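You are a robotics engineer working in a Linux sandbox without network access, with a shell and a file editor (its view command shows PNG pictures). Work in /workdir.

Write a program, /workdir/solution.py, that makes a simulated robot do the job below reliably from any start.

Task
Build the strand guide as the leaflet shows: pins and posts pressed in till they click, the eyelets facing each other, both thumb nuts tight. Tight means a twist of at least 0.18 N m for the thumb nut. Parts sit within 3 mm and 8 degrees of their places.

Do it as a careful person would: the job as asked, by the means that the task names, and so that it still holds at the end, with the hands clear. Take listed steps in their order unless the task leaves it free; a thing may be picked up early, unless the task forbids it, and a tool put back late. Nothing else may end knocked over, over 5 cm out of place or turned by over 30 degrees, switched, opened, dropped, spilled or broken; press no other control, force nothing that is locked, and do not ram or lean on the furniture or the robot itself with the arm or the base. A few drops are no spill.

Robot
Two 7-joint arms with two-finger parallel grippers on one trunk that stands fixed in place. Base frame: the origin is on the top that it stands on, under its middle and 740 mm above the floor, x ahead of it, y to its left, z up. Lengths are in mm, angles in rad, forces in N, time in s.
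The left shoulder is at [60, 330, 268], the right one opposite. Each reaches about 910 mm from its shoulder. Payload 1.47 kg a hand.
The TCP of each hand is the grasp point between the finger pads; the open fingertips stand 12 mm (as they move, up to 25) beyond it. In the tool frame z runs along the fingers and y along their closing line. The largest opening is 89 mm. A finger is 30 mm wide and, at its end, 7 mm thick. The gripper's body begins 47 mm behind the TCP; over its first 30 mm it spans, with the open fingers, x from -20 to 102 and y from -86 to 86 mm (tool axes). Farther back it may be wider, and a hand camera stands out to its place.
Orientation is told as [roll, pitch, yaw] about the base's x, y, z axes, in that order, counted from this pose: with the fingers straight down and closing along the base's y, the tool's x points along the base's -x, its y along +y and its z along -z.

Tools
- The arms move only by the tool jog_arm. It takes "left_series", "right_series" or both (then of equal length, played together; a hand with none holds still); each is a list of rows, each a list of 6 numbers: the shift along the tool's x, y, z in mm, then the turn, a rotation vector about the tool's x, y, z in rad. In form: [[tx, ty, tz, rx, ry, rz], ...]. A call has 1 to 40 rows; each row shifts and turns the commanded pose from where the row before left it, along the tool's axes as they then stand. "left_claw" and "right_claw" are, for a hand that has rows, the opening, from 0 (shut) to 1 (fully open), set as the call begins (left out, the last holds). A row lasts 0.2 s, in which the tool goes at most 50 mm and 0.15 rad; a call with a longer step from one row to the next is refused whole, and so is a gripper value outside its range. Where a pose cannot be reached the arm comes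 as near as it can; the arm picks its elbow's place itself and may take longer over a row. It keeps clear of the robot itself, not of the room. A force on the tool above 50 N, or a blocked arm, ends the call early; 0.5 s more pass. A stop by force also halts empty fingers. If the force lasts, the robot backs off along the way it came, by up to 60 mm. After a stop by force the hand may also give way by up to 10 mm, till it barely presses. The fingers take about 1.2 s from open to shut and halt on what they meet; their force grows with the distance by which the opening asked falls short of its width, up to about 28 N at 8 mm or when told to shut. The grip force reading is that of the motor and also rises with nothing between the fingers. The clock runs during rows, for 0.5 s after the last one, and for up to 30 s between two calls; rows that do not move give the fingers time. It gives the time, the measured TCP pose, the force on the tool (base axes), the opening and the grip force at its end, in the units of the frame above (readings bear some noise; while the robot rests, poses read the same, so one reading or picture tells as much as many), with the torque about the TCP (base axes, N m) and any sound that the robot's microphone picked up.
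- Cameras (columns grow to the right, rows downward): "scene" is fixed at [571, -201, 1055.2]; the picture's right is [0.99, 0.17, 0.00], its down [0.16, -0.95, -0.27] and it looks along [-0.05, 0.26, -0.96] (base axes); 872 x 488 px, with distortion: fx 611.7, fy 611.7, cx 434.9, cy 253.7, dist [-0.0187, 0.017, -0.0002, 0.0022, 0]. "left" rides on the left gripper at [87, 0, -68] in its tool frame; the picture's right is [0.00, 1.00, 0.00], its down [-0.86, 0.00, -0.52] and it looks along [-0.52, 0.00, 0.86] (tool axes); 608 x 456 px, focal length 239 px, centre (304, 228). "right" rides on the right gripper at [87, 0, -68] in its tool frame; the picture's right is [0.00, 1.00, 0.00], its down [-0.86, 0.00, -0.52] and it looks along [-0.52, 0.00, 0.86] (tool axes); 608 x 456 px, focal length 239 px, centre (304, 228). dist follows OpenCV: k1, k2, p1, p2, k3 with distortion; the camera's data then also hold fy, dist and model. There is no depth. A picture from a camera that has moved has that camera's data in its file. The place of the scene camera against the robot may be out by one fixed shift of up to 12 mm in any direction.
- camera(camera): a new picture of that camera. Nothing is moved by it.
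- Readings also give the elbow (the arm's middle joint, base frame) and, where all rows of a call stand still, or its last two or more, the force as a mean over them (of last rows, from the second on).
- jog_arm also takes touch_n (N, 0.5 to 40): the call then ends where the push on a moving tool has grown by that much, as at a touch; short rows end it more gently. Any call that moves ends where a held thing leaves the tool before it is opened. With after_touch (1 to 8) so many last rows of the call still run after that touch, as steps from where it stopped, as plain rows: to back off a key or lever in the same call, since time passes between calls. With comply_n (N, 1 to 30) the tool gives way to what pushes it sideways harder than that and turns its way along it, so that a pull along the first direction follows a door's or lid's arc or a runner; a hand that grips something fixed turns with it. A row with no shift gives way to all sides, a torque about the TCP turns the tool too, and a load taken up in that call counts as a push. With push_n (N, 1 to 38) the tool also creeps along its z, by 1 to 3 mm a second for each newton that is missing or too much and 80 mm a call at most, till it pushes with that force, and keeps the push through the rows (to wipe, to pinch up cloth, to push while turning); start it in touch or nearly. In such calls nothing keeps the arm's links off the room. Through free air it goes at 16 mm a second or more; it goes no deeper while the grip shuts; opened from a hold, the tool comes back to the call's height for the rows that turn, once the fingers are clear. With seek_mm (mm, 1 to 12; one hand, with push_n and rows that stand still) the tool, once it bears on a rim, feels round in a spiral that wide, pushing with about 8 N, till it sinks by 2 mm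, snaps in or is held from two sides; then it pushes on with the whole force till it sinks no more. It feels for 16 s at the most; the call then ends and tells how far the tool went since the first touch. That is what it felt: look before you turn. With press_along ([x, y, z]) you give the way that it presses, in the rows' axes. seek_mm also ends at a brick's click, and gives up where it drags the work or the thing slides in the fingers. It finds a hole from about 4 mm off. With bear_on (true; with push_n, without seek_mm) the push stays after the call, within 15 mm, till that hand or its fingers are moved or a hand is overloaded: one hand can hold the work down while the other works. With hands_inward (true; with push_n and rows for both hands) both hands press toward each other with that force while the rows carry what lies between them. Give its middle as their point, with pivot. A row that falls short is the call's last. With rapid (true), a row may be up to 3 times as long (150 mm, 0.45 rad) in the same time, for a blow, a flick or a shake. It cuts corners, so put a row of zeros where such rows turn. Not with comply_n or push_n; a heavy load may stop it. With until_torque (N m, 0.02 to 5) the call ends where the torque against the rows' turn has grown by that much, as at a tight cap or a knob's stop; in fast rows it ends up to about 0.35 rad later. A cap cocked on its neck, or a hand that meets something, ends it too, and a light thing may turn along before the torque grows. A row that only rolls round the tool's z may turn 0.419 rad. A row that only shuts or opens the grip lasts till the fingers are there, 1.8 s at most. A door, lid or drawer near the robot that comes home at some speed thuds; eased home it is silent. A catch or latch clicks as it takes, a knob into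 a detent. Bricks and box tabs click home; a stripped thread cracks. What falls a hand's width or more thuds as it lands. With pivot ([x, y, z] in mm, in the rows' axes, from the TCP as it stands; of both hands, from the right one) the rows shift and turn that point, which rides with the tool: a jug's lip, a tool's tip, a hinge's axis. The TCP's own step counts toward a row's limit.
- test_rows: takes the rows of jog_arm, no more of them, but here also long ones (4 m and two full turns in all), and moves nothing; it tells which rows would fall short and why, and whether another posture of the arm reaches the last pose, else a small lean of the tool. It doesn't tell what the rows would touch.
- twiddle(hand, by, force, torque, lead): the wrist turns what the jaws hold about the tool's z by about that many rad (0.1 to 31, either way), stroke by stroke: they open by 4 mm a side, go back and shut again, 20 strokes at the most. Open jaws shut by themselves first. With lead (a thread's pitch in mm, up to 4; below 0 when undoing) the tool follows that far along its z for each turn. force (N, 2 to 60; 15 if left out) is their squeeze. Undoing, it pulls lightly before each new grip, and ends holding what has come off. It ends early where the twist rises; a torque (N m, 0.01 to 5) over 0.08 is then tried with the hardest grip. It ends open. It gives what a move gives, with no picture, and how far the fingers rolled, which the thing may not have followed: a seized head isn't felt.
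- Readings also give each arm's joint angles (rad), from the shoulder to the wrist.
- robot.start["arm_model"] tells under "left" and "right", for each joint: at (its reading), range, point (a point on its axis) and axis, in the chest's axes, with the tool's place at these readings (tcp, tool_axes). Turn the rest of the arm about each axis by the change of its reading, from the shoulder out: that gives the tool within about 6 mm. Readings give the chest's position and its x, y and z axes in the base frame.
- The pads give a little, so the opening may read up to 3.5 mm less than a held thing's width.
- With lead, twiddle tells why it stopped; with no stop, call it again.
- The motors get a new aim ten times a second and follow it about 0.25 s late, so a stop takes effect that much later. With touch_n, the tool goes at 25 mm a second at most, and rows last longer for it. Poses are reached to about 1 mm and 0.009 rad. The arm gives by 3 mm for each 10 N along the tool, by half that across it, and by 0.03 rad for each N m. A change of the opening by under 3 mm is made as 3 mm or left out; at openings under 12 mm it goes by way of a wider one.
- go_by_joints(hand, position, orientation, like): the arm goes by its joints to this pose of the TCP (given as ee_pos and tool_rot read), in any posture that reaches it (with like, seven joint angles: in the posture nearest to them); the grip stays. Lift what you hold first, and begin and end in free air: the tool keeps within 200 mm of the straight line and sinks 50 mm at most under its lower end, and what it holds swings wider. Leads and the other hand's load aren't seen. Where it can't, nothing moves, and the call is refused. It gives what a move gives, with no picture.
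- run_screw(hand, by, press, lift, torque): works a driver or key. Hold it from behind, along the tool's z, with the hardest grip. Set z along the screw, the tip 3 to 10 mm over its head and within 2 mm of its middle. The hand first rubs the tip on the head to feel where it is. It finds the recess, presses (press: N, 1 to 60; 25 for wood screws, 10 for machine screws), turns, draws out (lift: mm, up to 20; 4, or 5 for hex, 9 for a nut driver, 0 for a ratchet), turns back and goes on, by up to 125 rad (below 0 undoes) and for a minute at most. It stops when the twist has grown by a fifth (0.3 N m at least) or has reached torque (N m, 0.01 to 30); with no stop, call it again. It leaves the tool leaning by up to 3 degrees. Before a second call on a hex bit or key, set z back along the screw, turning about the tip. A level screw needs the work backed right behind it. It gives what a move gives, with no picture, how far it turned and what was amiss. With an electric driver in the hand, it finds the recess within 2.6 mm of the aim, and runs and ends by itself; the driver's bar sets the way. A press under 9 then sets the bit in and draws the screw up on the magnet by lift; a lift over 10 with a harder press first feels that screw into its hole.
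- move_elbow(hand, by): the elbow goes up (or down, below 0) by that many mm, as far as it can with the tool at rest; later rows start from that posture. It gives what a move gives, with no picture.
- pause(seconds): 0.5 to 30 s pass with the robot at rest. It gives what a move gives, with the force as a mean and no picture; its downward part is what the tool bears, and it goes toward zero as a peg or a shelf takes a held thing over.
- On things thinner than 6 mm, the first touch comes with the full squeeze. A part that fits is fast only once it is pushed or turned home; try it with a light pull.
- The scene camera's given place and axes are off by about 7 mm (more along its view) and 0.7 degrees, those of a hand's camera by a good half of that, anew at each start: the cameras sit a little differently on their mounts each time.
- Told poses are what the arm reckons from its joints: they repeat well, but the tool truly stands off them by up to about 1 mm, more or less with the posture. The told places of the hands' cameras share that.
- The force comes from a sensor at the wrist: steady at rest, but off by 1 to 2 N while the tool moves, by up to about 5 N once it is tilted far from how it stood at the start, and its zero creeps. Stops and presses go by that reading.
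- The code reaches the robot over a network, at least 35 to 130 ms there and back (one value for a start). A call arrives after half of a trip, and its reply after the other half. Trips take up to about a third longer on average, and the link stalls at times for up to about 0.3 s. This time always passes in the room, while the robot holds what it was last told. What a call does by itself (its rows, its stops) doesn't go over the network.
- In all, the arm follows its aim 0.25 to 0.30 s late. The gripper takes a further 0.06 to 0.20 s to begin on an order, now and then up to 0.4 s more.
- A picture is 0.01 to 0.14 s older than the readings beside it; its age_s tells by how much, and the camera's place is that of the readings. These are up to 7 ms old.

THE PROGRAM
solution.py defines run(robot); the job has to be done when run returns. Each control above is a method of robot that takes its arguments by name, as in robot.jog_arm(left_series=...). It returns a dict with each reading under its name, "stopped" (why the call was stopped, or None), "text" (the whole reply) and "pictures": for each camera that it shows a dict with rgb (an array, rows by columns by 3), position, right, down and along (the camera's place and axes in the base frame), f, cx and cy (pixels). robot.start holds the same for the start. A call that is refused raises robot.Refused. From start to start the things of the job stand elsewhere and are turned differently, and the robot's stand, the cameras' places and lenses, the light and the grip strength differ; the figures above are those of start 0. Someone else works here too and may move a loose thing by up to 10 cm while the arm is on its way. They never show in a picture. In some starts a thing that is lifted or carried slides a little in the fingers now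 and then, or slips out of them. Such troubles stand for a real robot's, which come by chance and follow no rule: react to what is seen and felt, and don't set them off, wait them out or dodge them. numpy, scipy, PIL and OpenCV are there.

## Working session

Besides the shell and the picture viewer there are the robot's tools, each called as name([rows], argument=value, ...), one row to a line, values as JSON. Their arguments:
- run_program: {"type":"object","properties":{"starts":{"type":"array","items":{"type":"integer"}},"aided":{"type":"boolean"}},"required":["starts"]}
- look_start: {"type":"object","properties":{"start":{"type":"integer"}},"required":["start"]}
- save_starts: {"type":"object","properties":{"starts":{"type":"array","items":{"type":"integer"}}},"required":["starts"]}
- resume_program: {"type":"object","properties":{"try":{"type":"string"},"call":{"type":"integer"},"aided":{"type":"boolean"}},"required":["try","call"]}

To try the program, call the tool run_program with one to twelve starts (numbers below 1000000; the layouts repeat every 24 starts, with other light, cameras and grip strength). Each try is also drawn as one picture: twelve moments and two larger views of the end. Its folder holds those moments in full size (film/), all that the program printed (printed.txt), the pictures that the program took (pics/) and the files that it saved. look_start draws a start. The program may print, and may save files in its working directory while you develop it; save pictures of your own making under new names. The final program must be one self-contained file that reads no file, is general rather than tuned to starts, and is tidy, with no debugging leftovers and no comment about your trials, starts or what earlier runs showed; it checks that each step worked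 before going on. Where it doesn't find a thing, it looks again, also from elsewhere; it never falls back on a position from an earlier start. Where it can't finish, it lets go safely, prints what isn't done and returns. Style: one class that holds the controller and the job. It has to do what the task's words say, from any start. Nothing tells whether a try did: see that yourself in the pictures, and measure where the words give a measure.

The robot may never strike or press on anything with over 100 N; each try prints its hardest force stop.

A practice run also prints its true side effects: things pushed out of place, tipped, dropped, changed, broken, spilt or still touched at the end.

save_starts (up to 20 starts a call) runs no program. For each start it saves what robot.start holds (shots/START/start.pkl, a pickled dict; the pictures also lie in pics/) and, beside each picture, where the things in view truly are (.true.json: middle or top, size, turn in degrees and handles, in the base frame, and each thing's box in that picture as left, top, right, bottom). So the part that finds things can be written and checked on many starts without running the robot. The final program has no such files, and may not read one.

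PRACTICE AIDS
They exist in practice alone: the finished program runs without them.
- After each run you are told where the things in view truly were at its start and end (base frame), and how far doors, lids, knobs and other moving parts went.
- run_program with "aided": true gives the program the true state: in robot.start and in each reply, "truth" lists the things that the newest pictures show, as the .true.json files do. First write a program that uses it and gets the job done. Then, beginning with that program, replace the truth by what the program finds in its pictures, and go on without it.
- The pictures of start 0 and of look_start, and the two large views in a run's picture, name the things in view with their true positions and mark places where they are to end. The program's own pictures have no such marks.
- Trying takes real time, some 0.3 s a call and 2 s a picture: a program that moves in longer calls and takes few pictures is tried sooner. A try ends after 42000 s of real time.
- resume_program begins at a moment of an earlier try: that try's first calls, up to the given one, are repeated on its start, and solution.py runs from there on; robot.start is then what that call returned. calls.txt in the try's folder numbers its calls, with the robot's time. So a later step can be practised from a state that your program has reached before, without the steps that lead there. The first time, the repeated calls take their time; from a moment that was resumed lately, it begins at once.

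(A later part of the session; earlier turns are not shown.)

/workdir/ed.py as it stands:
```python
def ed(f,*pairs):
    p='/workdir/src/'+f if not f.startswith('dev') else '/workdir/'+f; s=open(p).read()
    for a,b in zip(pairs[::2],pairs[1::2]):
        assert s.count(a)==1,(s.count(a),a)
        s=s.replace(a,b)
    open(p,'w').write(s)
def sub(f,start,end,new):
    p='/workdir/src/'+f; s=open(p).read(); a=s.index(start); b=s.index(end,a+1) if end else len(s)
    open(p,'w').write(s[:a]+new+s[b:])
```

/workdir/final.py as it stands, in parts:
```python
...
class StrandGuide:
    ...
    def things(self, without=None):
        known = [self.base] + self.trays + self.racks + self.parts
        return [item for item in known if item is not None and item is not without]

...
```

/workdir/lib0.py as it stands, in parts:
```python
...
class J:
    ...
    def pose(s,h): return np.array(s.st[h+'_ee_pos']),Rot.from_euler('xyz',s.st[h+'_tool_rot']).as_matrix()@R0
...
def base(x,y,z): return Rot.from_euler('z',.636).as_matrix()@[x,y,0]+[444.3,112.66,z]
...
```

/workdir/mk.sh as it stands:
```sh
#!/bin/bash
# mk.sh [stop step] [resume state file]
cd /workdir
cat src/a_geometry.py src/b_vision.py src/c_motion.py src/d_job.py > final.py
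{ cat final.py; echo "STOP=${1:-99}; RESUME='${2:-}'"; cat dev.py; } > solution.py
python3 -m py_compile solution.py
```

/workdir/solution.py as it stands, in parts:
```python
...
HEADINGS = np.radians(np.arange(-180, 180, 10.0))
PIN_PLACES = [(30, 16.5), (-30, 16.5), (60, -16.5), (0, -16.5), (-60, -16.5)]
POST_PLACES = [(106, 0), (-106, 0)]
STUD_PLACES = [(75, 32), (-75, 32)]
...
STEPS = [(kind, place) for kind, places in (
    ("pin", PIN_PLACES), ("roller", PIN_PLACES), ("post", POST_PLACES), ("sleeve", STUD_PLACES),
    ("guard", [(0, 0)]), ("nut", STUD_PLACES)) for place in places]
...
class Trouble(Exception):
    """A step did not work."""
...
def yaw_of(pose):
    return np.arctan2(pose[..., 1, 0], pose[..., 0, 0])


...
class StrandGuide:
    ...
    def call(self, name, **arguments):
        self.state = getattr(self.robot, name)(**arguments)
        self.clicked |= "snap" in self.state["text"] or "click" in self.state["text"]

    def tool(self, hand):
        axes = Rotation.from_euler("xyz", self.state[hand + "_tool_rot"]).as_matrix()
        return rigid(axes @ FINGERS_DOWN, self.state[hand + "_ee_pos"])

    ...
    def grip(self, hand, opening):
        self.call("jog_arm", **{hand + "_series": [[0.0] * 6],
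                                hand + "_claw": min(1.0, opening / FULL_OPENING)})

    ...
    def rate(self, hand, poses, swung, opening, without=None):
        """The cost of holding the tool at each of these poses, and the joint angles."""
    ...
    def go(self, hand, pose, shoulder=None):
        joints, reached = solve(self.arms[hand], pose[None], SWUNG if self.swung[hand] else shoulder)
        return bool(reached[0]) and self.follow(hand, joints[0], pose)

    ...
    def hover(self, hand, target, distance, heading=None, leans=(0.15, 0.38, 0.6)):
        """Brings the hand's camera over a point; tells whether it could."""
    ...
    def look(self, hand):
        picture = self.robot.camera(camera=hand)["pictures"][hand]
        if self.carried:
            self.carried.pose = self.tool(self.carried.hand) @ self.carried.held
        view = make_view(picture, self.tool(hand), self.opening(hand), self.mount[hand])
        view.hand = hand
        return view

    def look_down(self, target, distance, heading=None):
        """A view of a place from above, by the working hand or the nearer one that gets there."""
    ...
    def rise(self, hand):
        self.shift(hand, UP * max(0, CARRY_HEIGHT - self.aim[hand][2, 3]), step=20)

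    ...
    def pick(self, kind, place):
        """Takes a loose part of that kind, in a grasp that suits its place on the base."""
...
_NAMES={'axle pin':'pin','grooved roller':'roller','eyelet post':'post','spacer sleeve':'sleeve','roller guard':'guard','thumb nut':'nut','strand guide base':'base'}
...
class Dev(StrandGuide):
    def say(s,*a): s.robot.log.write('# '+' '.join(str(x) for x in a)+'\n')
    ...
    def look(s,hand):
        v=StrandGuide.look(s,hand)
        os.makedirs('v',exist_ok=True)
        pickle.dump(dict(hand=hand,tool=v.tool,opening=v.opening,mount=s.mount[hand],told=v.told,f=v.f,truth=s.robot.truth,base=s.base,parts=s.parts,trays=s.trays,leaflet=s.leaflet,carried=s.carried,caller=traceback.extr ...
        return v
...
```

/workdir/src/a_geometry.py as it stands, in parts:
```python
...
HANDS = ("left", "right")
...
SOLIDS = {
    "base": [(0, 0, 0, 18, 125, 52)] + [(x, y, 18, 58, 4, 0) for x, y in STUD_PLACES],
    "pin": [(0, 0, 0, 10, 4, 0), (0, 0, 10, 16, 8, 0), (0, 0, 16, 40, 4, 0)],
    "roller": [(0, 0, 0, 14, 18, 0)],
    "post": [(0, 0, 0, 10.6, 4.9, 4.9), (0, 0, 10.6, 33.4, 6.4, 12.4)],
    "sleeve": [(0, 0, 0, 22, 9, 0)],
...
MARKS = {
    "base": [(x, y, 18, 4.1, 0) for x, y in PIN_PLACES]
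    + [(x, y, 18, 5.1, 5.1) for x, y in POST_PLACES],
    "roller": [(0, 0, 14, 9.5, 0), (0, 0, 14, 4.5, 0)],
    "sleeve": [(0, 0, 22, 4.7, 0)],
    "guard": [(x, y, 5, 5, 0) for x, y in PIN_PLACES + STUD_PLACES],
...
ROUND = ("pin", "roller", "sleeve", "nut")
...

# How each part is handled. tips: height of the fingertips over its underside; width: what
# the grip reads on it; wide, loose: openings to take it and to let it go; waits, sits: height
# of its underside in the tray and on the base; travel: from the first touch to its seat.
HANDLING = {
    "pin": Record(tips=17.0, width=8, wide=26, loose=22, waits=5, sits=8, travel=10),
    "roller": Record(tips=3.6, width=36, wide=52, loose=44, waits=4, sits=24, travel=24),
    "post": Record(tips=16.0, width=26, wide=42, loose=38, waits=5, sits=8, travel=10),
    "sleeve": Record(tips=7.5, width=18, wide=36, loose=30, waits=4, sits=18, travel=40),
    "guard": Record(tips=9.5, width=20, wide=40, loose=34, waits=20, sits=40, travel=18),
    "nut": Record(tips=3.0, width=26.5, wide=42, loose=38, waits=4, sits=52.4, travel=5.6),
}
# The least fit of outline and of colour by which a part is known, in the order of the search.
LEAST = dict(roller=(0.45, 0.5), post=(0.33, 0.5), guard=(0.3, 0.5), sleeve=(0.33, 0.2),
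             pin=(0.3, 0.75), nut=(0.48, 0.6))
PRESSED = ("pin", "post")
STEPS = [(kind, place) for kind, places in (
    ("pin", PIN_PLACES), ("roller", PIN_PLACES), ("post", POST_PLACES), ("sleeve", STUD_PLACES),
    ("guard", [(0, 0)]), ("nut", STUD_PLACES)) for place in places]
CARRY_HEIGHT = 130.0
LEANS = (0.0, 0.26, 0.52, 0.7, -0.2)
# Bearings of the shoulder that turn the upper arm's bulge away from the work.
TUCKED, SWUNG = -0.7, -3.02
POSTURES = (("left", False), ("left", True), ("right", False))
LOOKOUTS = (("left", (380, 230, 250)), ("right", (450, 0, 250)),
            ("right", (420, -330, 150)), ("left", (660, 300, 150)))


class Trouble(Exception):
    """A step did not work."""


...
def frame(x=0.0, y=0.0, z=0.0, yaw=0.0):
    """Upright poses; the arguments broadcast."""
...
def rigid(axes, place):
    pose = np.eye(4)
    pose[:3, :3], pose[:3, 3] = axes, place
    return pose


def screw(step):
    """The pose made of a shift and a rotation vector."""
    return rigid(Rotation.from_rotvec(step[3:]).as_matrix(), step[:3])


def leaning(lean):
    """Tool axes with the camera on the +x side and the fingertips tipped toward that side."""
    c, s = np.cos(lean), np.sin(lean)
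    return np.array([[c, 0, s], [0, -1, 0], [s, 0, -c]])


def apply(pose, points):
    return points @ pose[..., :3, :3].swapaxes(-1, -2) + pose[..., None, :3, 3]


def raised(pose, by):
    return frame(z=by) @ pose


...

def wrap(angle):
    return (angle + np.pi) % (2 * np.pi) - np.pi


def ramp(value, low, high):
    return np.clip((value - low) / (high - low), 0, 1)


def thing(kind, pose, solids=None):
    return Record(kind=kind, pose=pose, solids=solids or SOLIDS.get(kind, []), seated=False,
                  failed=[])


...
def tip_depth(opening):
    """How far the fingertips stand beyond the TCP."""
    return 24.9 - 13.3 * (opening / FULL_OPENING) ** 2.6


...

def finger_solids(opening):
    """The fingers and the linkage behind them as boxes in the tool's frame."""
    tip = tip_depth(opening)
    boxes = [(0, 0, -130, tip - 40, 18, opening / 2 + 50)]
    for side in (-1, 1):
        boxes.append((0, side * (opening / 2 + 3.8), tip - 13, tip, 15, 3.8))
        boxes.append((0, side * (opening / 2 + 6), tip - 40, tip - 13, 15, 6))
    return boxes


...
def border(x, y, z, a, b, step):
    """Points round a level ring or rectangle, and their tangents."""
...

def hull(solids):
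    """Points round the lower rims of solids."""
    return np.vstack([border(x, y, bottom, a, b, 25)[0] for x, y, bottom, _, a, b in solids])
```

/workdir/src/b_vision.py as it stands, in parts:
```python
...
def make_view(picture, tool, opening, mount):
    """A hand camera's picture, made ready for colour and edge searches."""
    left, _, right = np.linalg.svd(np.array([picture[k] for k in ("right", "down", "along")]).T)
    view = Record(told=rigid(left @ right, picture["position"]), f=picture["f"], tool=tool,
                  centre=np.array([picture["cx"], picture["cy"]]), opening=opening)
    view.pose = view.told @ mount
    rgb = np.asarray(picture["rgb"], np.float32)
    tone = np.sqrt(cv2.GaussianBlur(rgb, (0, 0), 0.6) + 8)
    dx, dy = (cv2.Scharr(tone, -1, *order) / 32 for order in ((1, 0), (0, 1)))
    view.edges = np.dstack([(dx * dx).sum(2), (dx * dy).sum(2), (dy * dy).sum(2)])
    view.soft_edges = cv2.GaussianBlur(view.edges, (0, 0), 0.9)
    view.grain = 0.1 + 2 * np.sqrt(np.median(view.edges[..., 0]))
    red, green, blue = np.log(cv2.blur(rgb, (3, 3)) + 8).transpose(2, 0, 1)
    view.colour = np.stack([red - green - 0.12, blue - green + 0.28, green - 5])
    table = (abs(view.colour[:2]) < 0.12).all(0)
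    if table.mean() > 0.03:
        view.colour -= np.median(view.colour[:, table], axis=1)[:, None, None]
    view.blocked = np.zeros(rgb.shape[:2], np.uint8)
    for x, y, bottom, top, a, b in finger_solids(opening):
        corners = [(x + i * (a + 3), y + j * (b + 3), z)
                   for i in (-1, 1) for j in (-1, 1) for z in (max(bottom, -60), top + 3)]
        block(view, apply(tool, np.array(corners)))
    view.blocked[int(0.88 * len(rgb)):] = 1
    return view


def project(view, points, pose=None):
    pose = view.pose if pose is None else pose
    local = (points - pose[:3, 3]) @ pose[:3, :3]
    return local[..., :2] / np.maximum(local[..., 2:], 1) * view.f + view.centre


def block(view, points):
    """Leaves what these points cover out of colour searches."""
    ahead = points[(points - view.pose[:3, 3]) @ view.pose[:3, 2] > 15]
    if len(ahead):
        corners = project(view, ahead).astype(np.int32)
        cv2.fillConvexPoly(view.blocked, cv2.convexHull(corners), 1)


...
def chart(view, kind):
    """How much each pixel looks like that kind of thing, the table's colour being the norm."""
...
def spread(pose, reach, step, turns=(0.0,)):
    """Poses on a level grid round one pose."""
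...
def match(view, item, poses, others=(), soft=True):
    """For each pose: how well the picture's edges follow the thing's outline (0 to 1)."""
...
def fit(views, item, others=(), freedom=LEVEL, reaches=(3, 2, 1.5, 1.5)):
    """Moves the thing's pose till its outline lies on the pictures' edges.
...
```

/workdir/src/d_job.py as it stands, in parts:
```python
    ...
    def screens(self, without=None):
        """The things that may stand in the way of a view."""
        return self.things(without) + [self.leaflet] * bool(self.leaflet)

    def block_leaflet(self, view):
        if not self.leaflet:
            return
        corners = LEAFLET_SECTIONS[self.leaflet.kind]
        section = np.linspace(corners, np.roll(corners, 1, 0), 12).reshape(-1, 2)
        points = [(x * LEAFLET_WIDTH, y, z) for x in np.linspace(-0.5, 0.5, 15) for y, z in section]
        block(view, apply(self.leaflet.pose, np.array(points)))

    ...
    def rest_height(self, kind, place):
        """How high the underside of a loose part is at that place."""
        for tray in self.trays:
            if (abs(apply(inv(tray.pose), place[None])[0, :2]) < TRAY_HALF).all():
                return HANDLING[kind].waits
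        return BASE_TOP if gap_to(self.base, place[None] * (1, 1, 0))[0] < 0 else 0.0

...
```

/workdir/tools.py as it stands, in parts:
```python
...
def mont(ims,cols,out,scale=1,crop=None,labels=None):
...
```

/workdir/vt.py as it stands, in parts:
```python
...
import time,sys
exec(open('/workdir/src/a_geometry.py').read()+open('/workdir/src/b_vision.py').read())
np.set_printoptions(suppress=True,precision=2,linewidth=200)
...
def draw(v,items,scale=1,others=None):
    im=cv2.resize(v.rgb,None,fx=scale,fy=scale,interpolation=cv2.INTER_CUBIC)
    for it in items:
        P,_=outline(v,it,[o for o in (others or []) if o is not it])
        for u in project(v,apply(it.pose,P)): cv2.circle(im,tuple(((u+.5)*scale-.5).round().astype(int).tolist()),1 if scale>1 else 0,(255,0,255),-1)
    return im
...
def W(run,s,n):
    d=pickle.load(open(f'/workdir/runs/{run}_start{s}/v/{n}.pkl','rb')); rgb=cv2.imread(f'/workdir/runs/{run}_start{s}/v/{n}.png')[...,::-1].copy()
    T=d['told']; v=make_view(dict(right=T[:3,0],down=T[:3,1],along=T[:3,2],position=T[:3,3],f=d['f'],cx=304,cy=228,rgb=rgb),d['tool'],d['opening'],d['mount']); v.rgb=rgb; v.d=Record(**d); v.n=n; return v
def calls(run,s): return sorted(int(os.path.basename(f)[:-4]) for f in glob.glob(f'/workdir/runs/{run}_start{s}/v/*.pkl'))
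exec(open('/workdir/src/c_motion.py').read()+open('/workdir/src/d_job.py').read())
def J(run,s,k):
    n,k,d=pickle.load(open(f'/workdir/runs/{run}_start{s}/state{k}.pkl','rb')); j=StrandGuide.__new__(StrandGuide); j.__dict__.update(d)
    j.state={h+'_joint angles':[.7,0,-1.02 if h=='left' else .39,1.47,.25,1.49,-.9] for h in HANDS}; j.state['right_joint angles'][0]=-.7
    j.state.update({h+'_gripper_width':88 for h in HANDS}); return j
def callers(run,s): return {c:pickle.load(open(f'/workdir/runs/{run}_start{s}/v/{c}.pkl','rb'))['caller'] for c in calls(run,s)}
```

View /workdir/tmp/m.png

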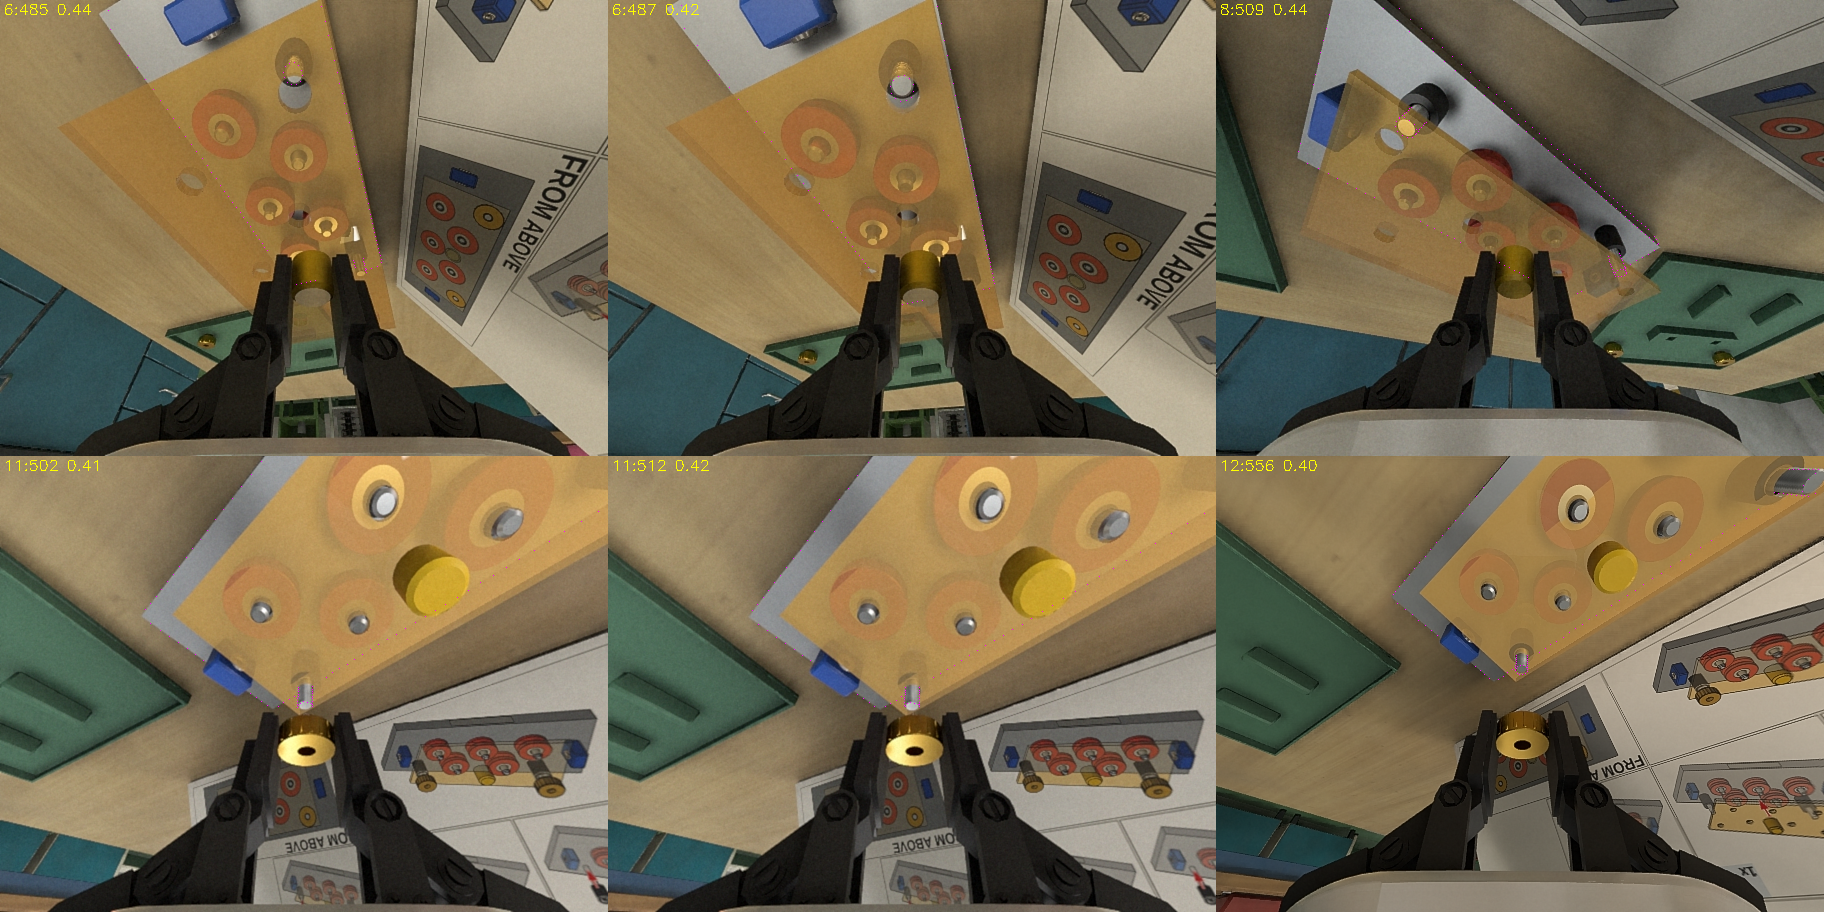

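```bash
cd /workdir && python3 - <<'E'
from vt import *
ims=[];labs=[]
for s,a,nm in ((15,97,'axle pin'),(5,488,'thumb nut')):
    C=callers('024',s); k=0
    for c in sorted(C):
        if c<a: continue
        v=W('024',s,c); T=[t for t in v.d.truth if t['name']==nm and t['tilt']>20]
        if not T: continue
        if k==0: print(s,c,T)
        u=project(v,np.array([T[0]['centre']],float))[0].astype(int); r=60
        if not (r<u[0]<608-r and r<u[1]<456-r): continue
        ims.append(v.rgb[u[1]-r:u[1]+r,u[0]-r:u[0]+r]); labs.append(f'{s}:{c} {C[c]}'); k+=1
        if k>=5: break
mont(ims,5,'tmp/m.png',labels=labs,scale=3)
E
```

```text
15 276 [{'name': 'axle pin', 'centre': [462.0, 54.0, 25.0], 'size': [16.0, 16.0, 40.0], 'yaw': -58.0, 'tilt': 100, 'foot_top_z': [11.0, 39.0]}]
5 493 [{'name': 'thumb nut', 'centre': [723.0, 181.0, 18.0], 'size': [27.0, 27.0, 16.0], 'yaw': -1.0, 'tilt': 90, 'foot_top_z': [-1.0, 37.0]}]
```

View /workdir/tmp/m.png

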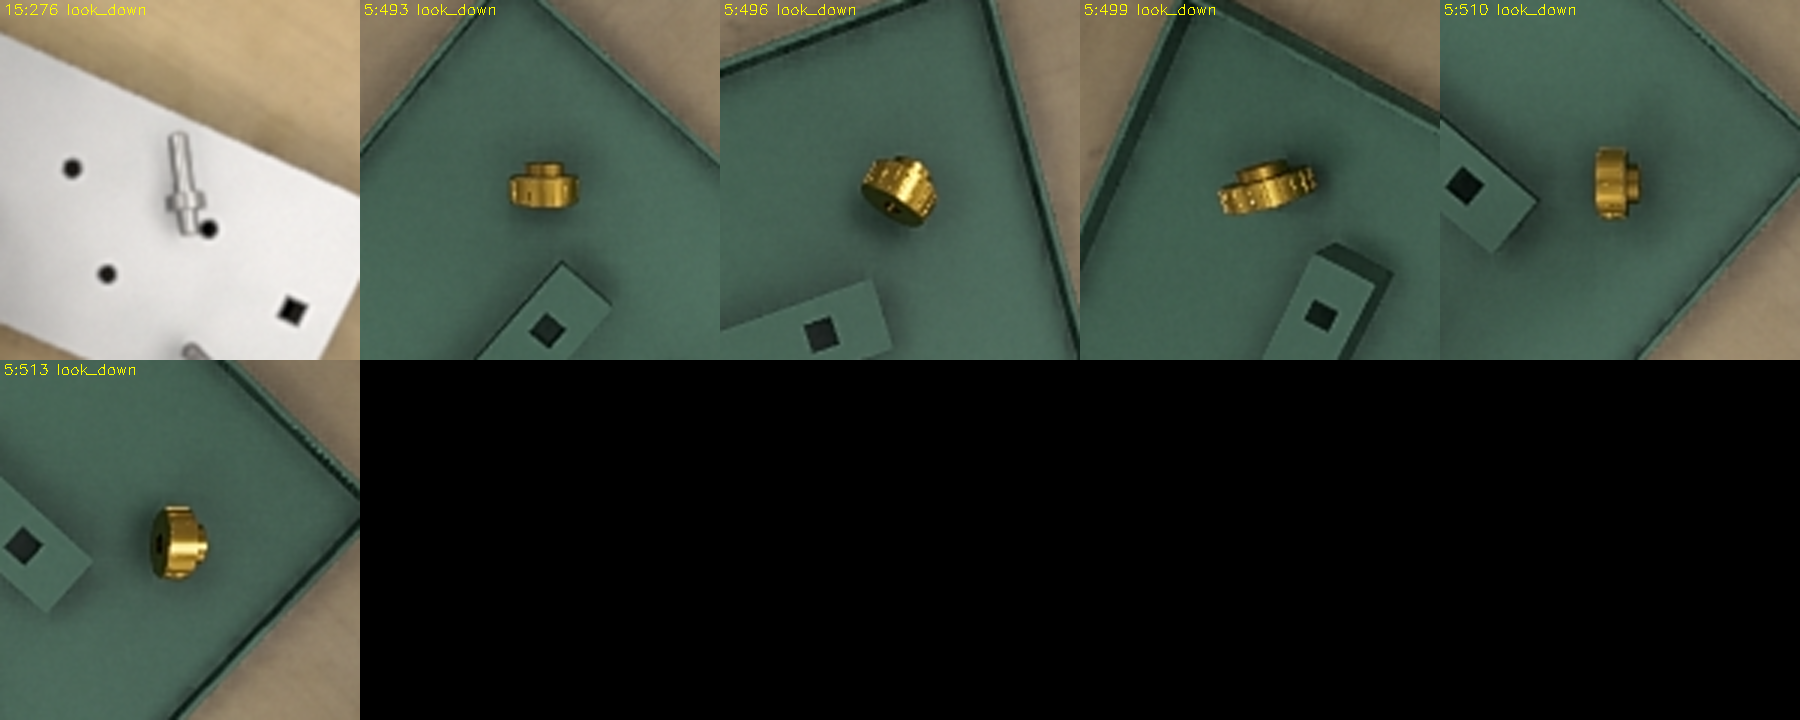

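```bash
cd /workdir && cp -r src src_024 && python3 - <<'E'
from ed import *
# ---------------- geometry
sub('a_geometry.py','# How each part is handled.','# The least fit of outline','''# How each part is handled. tips: height of the fingertips over its underside; width: what
# the grip reads on it; wide, loose: openings to take it and to let it go; waits, sits: height
# of its underside in the tray and on the base; travel: from the rim to its seat; entered: how
# near its seat it surely is past the rim; foot: where and how wide a fallen one is held.
HANDLING = {
    "pin": Record(tips=17.0, width=8, wide=26, loose=22, waits=5, sits=8, travel=10,
                  entered=8.5, foot=(10, 16, 16)),
    "roller": Record(tips=3.6, width=36, wide=52, loose=44, waits=4, sits=24, travel=24,
                     entered=7, foot=(0, 5, 36)),
    "post": Record(tips=16.0, width=26, wide=42, loose=38, waits=5, sits=8, travel=10,
                   entered=6.5, foot=(0, 8, 10)),
    "sleeve": Record(tips=7.5, width=18, wide=36, loose=30, waits=4, sits=18, travel=40,
                     entered=7, foot=(0, 8.5, 18)),
    "guard": Record(tips=9.5, width=20, wide=40, loose=34, waits=20, sits=40, travel=18,
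                    entered=5.5, foot=None),
    "nut": Record(tips=3.0, width=26.5, wide=42, loose=38, waits=4, sits=52.4, travel=5.6,
                  entered=3.6, foot=(0, 5.5, 18)),
}
# How a dropped part may come to rest: its spin about its own axis, then its tilt.
UPRIGHT, ON_SIDE, UPENDED = (0, 0), (0, np.pi / 2), (0, np.pi)
RESTS = {
    "pin": [UPRIGHT, (0, 1.736)],
    "roller": [UPRIGHT, ON_SIDE],
    "post": [UPRIGHT, ON_SIDE, (np.pi / 2, np.pi / 2), UPENDED],
    "sleeve": [UPRIGHT, ON_SIDE],
    "guard": [UPRIGHT],
    "nut": [UPRIGHT, (0, 1.03), ON_SIDE, UPENDED],
}
NUT_TIGHT_HEIGHT = 45.0
''')
ed('a_geometry.py','TUCKED, SWUNG = -0.7, -3.02','TUCKED, SWUNG = -0.7, -2.97',
'''def leaning(lean):''','''def tipped(tilt):
    """The pose turned about y, which takes z toward x."""
    return screw(np.array([0, 0, 0, 0, tilt, 0.0]))


def leaning(lean):''',
'''def wrap(angle):''','''def tilt_of(pose):
    return np.arccos(np.clip(pose[..., 2, 2], -1, 1))


def wrap(angle):''',
'''def thing(kind, pose, solids=None):
    return Record(kind=kind, pose=pose, solids=solids or SOLIDS.get(kind, []), seated=False,
                  failed=[])
''','''def other_hand(hand):
    return HANDS[1 - HANDS.index(hand)]


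def thing(kind, pose, solids=None):
    return Record(kind=kind, pose=pose, solids=solids or SOLIDS.get(kind, []), seated=False,
                  failed=[])
''',
'''def finger_solids(opening):''','''def foot_grasps(kind):
    """Grasps at a part's foot that leave its top free, and how much of the foot each covers."""
    low, high, width = HANDLING[kind].foot
    tip = tip_depth(width)
    pad = np.array([(x, 0, tip - z) for x in np.linspace(-15, 15, 21) for z in range(0, 41, 2)])
    foot = np.array([(0, 0, z) for z in np.linspace(low, high, 12)])
    grasps, shares = [], []
    for lean, offset in product(np.radians(np.arange(40, 321, 10)), np.arange(-15, 15.1, 1.5)):
        grasp = rigid(leaning(lean), (offset - tip * np.sin(lean), 0, 0))
        points = apply(grasp, pad)
        grasp = raised(grasp, high - points[abs(points[:, 0]) < 17, 2].max())
        x, _, z = apply(inv(grasp), foot).T
        share = (ramp(15 - abs(x), -0.5, 1.5) * ramp(tip - z, 0, 3)).mean()
        if share > 0.4:
            grasps.append(grasp)
            shares.append(share)
    return np.array(grasps), np.array(shares)


def finger_solids(opening):''',
'''def hull(solids):
    """Points round the lower rims of solids."""
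    return np.vstack([border(x, y, bottom, a, b, 25)[0] for x, y, bottom, _, a, b in solids])
''','''def hull(solids):
    """Points round the rims of solids."""
    return np.vstack([border(x, y, z, a, b, (a + b) / 5)[0]
                      for x, y, bottom, top, a, b in solids for z in (bottom, top)])


def bounds(item):
    """The middle of a thing's bounding box, and the height of its lowest point."""
    points = apply(item.pose, hull(item.solids))
    return (points.min(0) + points.max(0)) / 2, points[:, 2].min()


def resting(kind, spin, tilt):
    """The pose of a part that rests at height 0 with its middle over the origin."""
    item = thing(kind, tipped(tilt) @ frame(yaw=spin))
    middle, lowest = bounds(item)
    return frame(*-middle[:2], -lowest) @ item.pose
''')
# ---------------- vision
s=open('/workdir/src/b_vision.py').read().rstrip('\n')+'''


def odd_spots(view, kind, others, count):
    """Rays to small unknown things that stand out and have the colour of that kind."""
    layers = np.clip(128 + 60 * view.colour, 0, 255).astype(np.uint8)
    odd = sum(cv2.absdiff(layer, cv2.medianBlur(layer, 51)) / 60 for layer in layers)
    odd = ramp(odd, 0.08, 0.3) * ramp(np.nan_to_num(chart(view, kind)), 0, 1)
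    for item in others:
        solids = item.solids[item.kind in ("base", "guard"):]
        if item.kind == "base":
            solids = solids + [(x, y, z, z, a, b) for x, y, z, a, b in MARKS["base"]]
        for x, y, bottom, top, a, b in solids * (item.kind != "rack"):
            points = hull([(x, y, bottom, top + 1, a + 2, b and b + 2)])
            cover(odd, view, apply(item.pose, points), 0)
    odd = cv2.GaussianBlur(odd, (0, 0), 5)
    rays = []
    while len(rays) < count and odd.max() > 0.1:
        pixel = np.unravel_index(odd.argmax(), odd.shape)[::-1]
        rays.append(view.pose[:3, :3] @ [*(pixel - view.centre) / view.f, 1])
        cv2.circle(odd, tuple(map(int, pixel)), 16, 0, -1)
    return rays


def likely_rests(view, kind, place, others):
    """The poses in which a part may lie on the ground at that place, the likeliest first."""
    found = []
    for spin, tilt in RESTS[kind]:
        rest = resting(kind, spin, tilt)
        same = kind in ROUND and tilt in (0, np.pi)
        for yaw in np.arange(0, 0.1 if same else 2 * np.pi, np.pi / 12):
            item = thing(kind, frame(*place, yaw) @ rest)
            poses = spread(item.pose, 12, 1.5)
            scores = match(view, item, poses, others)
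            item.pose, item.fit = poses[scores.argmax()], scores.max()
            found.append(item)
    return sorted(found, key=lambda item: -item.fit)


def examine(views, item, eye, others):
    """Fits a part in any attitude to close views, given that it is seen from the eye as it is."""
    ray = bounds(item)[0] - eye
    slides = frame(*np.outer(ray / ray[2], np.arange(-20, 46, 1.5)))
    poses = (slides[:, None] @ spread(item.pose, 3, 1.5)).reshape(-1, 4, 4)
    item.pose = poses[sum(match(view, item, poses, others) for view in views).argmax()]
    freedom = (5, 5, 5, 0.15, 0.15, 0.15 * (item.kind not in ROUND))
    fit(views, item, others, freedom, (5, 4, 3, 2, 2, 1.5, 1.5))
    item.fit = np.mean([match(view, item, item.pose[None], others, soft=False) for view in views])
    return item.fit


'''
open('/workdir/src/b_vision.py','w').write(s)
ed('b_vision.py','''def block(view, points):
    """Leaves what these points cover out of colour searches."""
    ahead = points[(points - view.pose[:3, 3]) @ view.pose[:3, 2] > 15]
    if len(ahead):
        corners = project(view, ahead).astype(np.int32)
        cv2.fillConvexPoly(view.blocked, cv2.convexHull(corners), 1)
''','''def cover(image, view, points, value):
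    """Paints over the part of a picture that these points span."""
    ahead = points[(points - view.pose[:3, 3]) @ view.pose[:3, 2] > 15]
    if len(ahead):
        cv2.fillConvexPoly(image, cv2.convexHull(project(view, ahead).astype(np.int32)), value)
''','block(view, apply(tool, np.array(corners)))','cover(view.blocked, view, apply(tool, np.array(corners)), 1)')
ed('d_job.py','block(view, apply(self.leaflet.pose, np.array(points)))','cover(view.blocked, view, apply(self.leaflet.pose, np.array(points)), 1)')
E
cat > tmp/fs.py <<'E'
from vt import *
for k in RESTS:
    if HANDLING[k].foot: g,sh=foot_grasps(k); print(k,len(g),sh.max().round(2),end='; ')
ims=[]
for s,cs,kind in ((15,[276],'pin'),(5,[493,496,499,510],'nut')):
    for c in cs:
        v=W('024',s,c); d=v.d; j=J('024',s,1); j.base,j.parts,j.trays,j.leaflet=d.base,d.parts,d.trays,d.leaflet; j.block_leaflet(v)
        t=time.time(); rays=odd_spots(v,kind,j.things(),8); eye=v.pose[:3,3]; out=[]; its=[]
        for r in rays:
            p=eye+r*(13-eye[2])/r[2]; g=j.rest_height(kind,p); p=eye+r*(g+9-eye[2])/r[2]; p[2]=g
            L=likely_rests(v,kind,p,j.screens()); its.append(L[0]); out.append('%s %.2f t%.0f'%(bounds(L[0])[0].round(),L[0].fit,np.degrees(tilt_of(L[0].pose))))
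        print(s,c,'%.1fs'%(time.time()-t),out); ims.append(draw(v,its))
mont(ims,3,'tmp/m.png')
E
python3 - < tmp/fs.py
```

```text
pin 143 0.93; roller 103 0.92; post 185 0.94; sleeve 197 0.95; nut 129 0.93; 15 276 1.1s ['[438. 354.  13.] 0.21 t99', '[117. 371.   8.] 0.35 t99', '[489.  -8.  26.] 0.18 t99', '[400. -26.  26.] 0.22 t99', '[457. 210.  26.] 0.17 t99', '[112. 351.   8.] 0.23 t99', '[111. 332.   8.] 0.17 t99', '[377. 188.  26.] 0.16 t99']
5 493 1.7s ['[721. 184.  12.] 0.32 t180', '[401.  37.  31.] 0.50 t90', '[404.  46.  32.] 0.42 t59', '[413.  54.  32.] 0.44 t59', '[449.  88.  32.] 0.42 t59', '[399.  39.  31.] 0.53 t90', '[497. 134.  32.] 0.41 t59', '[454.  93.  32.] 0.42 t59']
5 496 1.9s ['[721. 182.  12.] 0.31 t0', '[457.  94.  31.] 0.39 t90', '[509. 141.  31.] 0.35 t90', '[518. 149.  31.] 0.36 t90', '[511. 142.  31.] 0.37 t90', '[459.  92.  31.] 0.36 t90', '[548. 177.  31.] 0.35 t90', '[500. 133.  31.] 0.34 t90']
5 499 2.0s ['[406.  35.  31.] 0.29 t90', '[365.  87.  31.] 0.24 t90', '[365.  36.  32.] 0.32 t59', '[723. 184.  12.] 0.28 t180', '[326.  75.  32.] 0.34 t59', '[327.  76.  32.] 0.34 t59', '[369.  30.  32.] 0.36 t59', '[387.  47.  32.] 0.28 t59']
5 510 0.8s ['[719. 183.  12.] 0.27 t180', '[562. 189.  32.] 0.30 t59', '[729. 182.  12.] 0.17 t180']
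```

View /workdir/tmp/m.png

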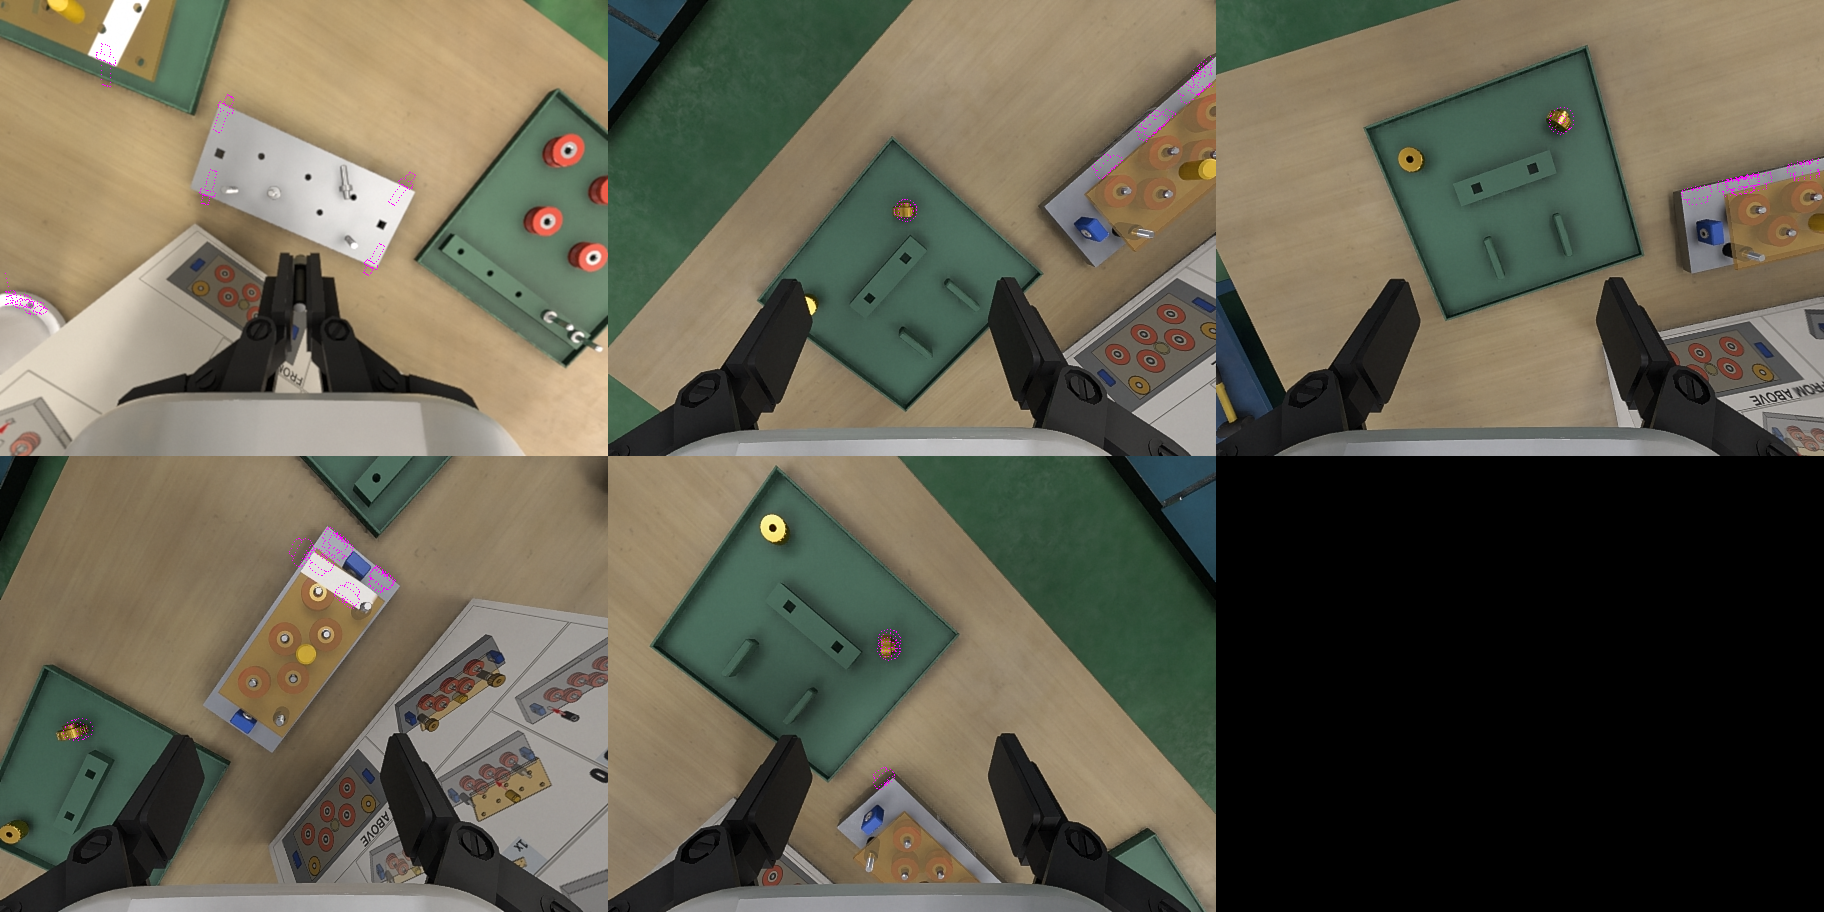

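```bash
cd /workdir && cat > tmp/collect.py <<'E'
def install(s,kind,place):
    k=STEPS.index((kind,place))
    if k<s.skip: return
    if k>0: raise Trouble('dev stop')
    rng=np.random.default_rng(int(s.base.pose[0,3]*10))
    B=s.base.pose.copy(); n=0
    def onb(x,y): return apply(B,np.array([[x,y,0.]]))[0]
    L=[('pin',None),('pin',onb(rng.uniform(-90,-20),-5)),('pin',onb(-150,-130)),('pin',s.trays[0].pose[:3,3]*0+min(s.trays,key=lambda t:t.pose[1,3]).pose[:3,3]),('sleeve',None),('post',None),('nut',None),('nut',onb(60,-170)),('post',onb(-40,-200)),('sleeve',onb(60,0)),('roller',onb(-10,0)),('guard',onb(170,-10))]
    for kind,where in L:
        try:
            s.pick(kind,dict(pin=PIN_PLACES[3],roller=PIN_PLACES[3],post=POST_PLACES[0],guard=(0,0)).get(kind,STUD_PLACES[0]))
            part=s.carried; h=part.hand
            if where is not None:
                poses=frame(*where[:2],130,HEADINGS)@rigid(leaning(np.arcsin(s.aim[h][2,0])),0)
                c,_=s.rate(h,poses,s.swung[h],30,part); s.go(h,poses[(c+rng.uniform(0,2,len(c))).argmin()])
            at=s.tool(h)[:3,3]*(1,1,0)
            s.carried=None; s.parts.remove(part)
            s.call('jog_arm',left_series=[[1.5,2,0,0,0,0]]*4,left_claw=1.0) if h=='left' else s.call('jog_arm',right_series=[[1.5,2,0,0,0,0]]*4,right_claw=1.0)
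            s.aim[h]=s.tool(h); s.call('pause',seconds=1.5)
            v=s.look_down(at,300); far=s.robot.n
            seen=getattr(s,'seen',[]); known=seen+[bounds(p)[0] for p in s.parts if p.kind==kind]
            T=[t for t in s.robot.truth if _NAMES.get(t['name'])==kind and all(norm(t['centre']-c)>8 for c in known)]
            if not T: s.say('DROP',kind,'not seen',far); continue
            t=min(T,key=lambda t:norm(t['centre']-at)); s.seen=seen+[np.array(t['centre'])]; h=v.hand; y0=yaw_of(s.tool(h)); close=[]
            for dy in (0,2.2,-2.2):
                if s.hover(h,np.array(t['centre']),170,y0+dy,(0.0,0.15,0.38,0.6)[:2] if t['centre'][0]<720 else (0.3,0.6)): s.look(h); close.append(s.robot.n)
            s.say('DROP',json.dumps([kind,far,close,at.round().tolist(),t['centre'],t['tilt'],t['yaw']]))
        except Trouble as e:
            for h in HANDS: s.rise(h)
            if s.carried: s.grip(s.carried.hand,88); s.carried=None
Dev.install=install
E
./mk.sh && cat tmp/collect.py >> solution.py && grep -n "rest_height\|hull(" src/*.py | head
```

```text
src/a_geometry.py:376:def hull(solids):
src/a_geometry.py:384:    points = apply(item.pose, hull(item.solids))
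src/b_vision.py:329:            points = hull([(x, y, bottom, top + 1, a + 2, b and b + 2)])
src/c_motion.py:147:        load = carried and apply(carried.held, hull(carried.solids))
src/d_job.py:131:    def rest_height(self, kind, place):
src/d_job.py:158:                    eye, level = view.pose[:3, 3], self.rest_height(kind, place)
```

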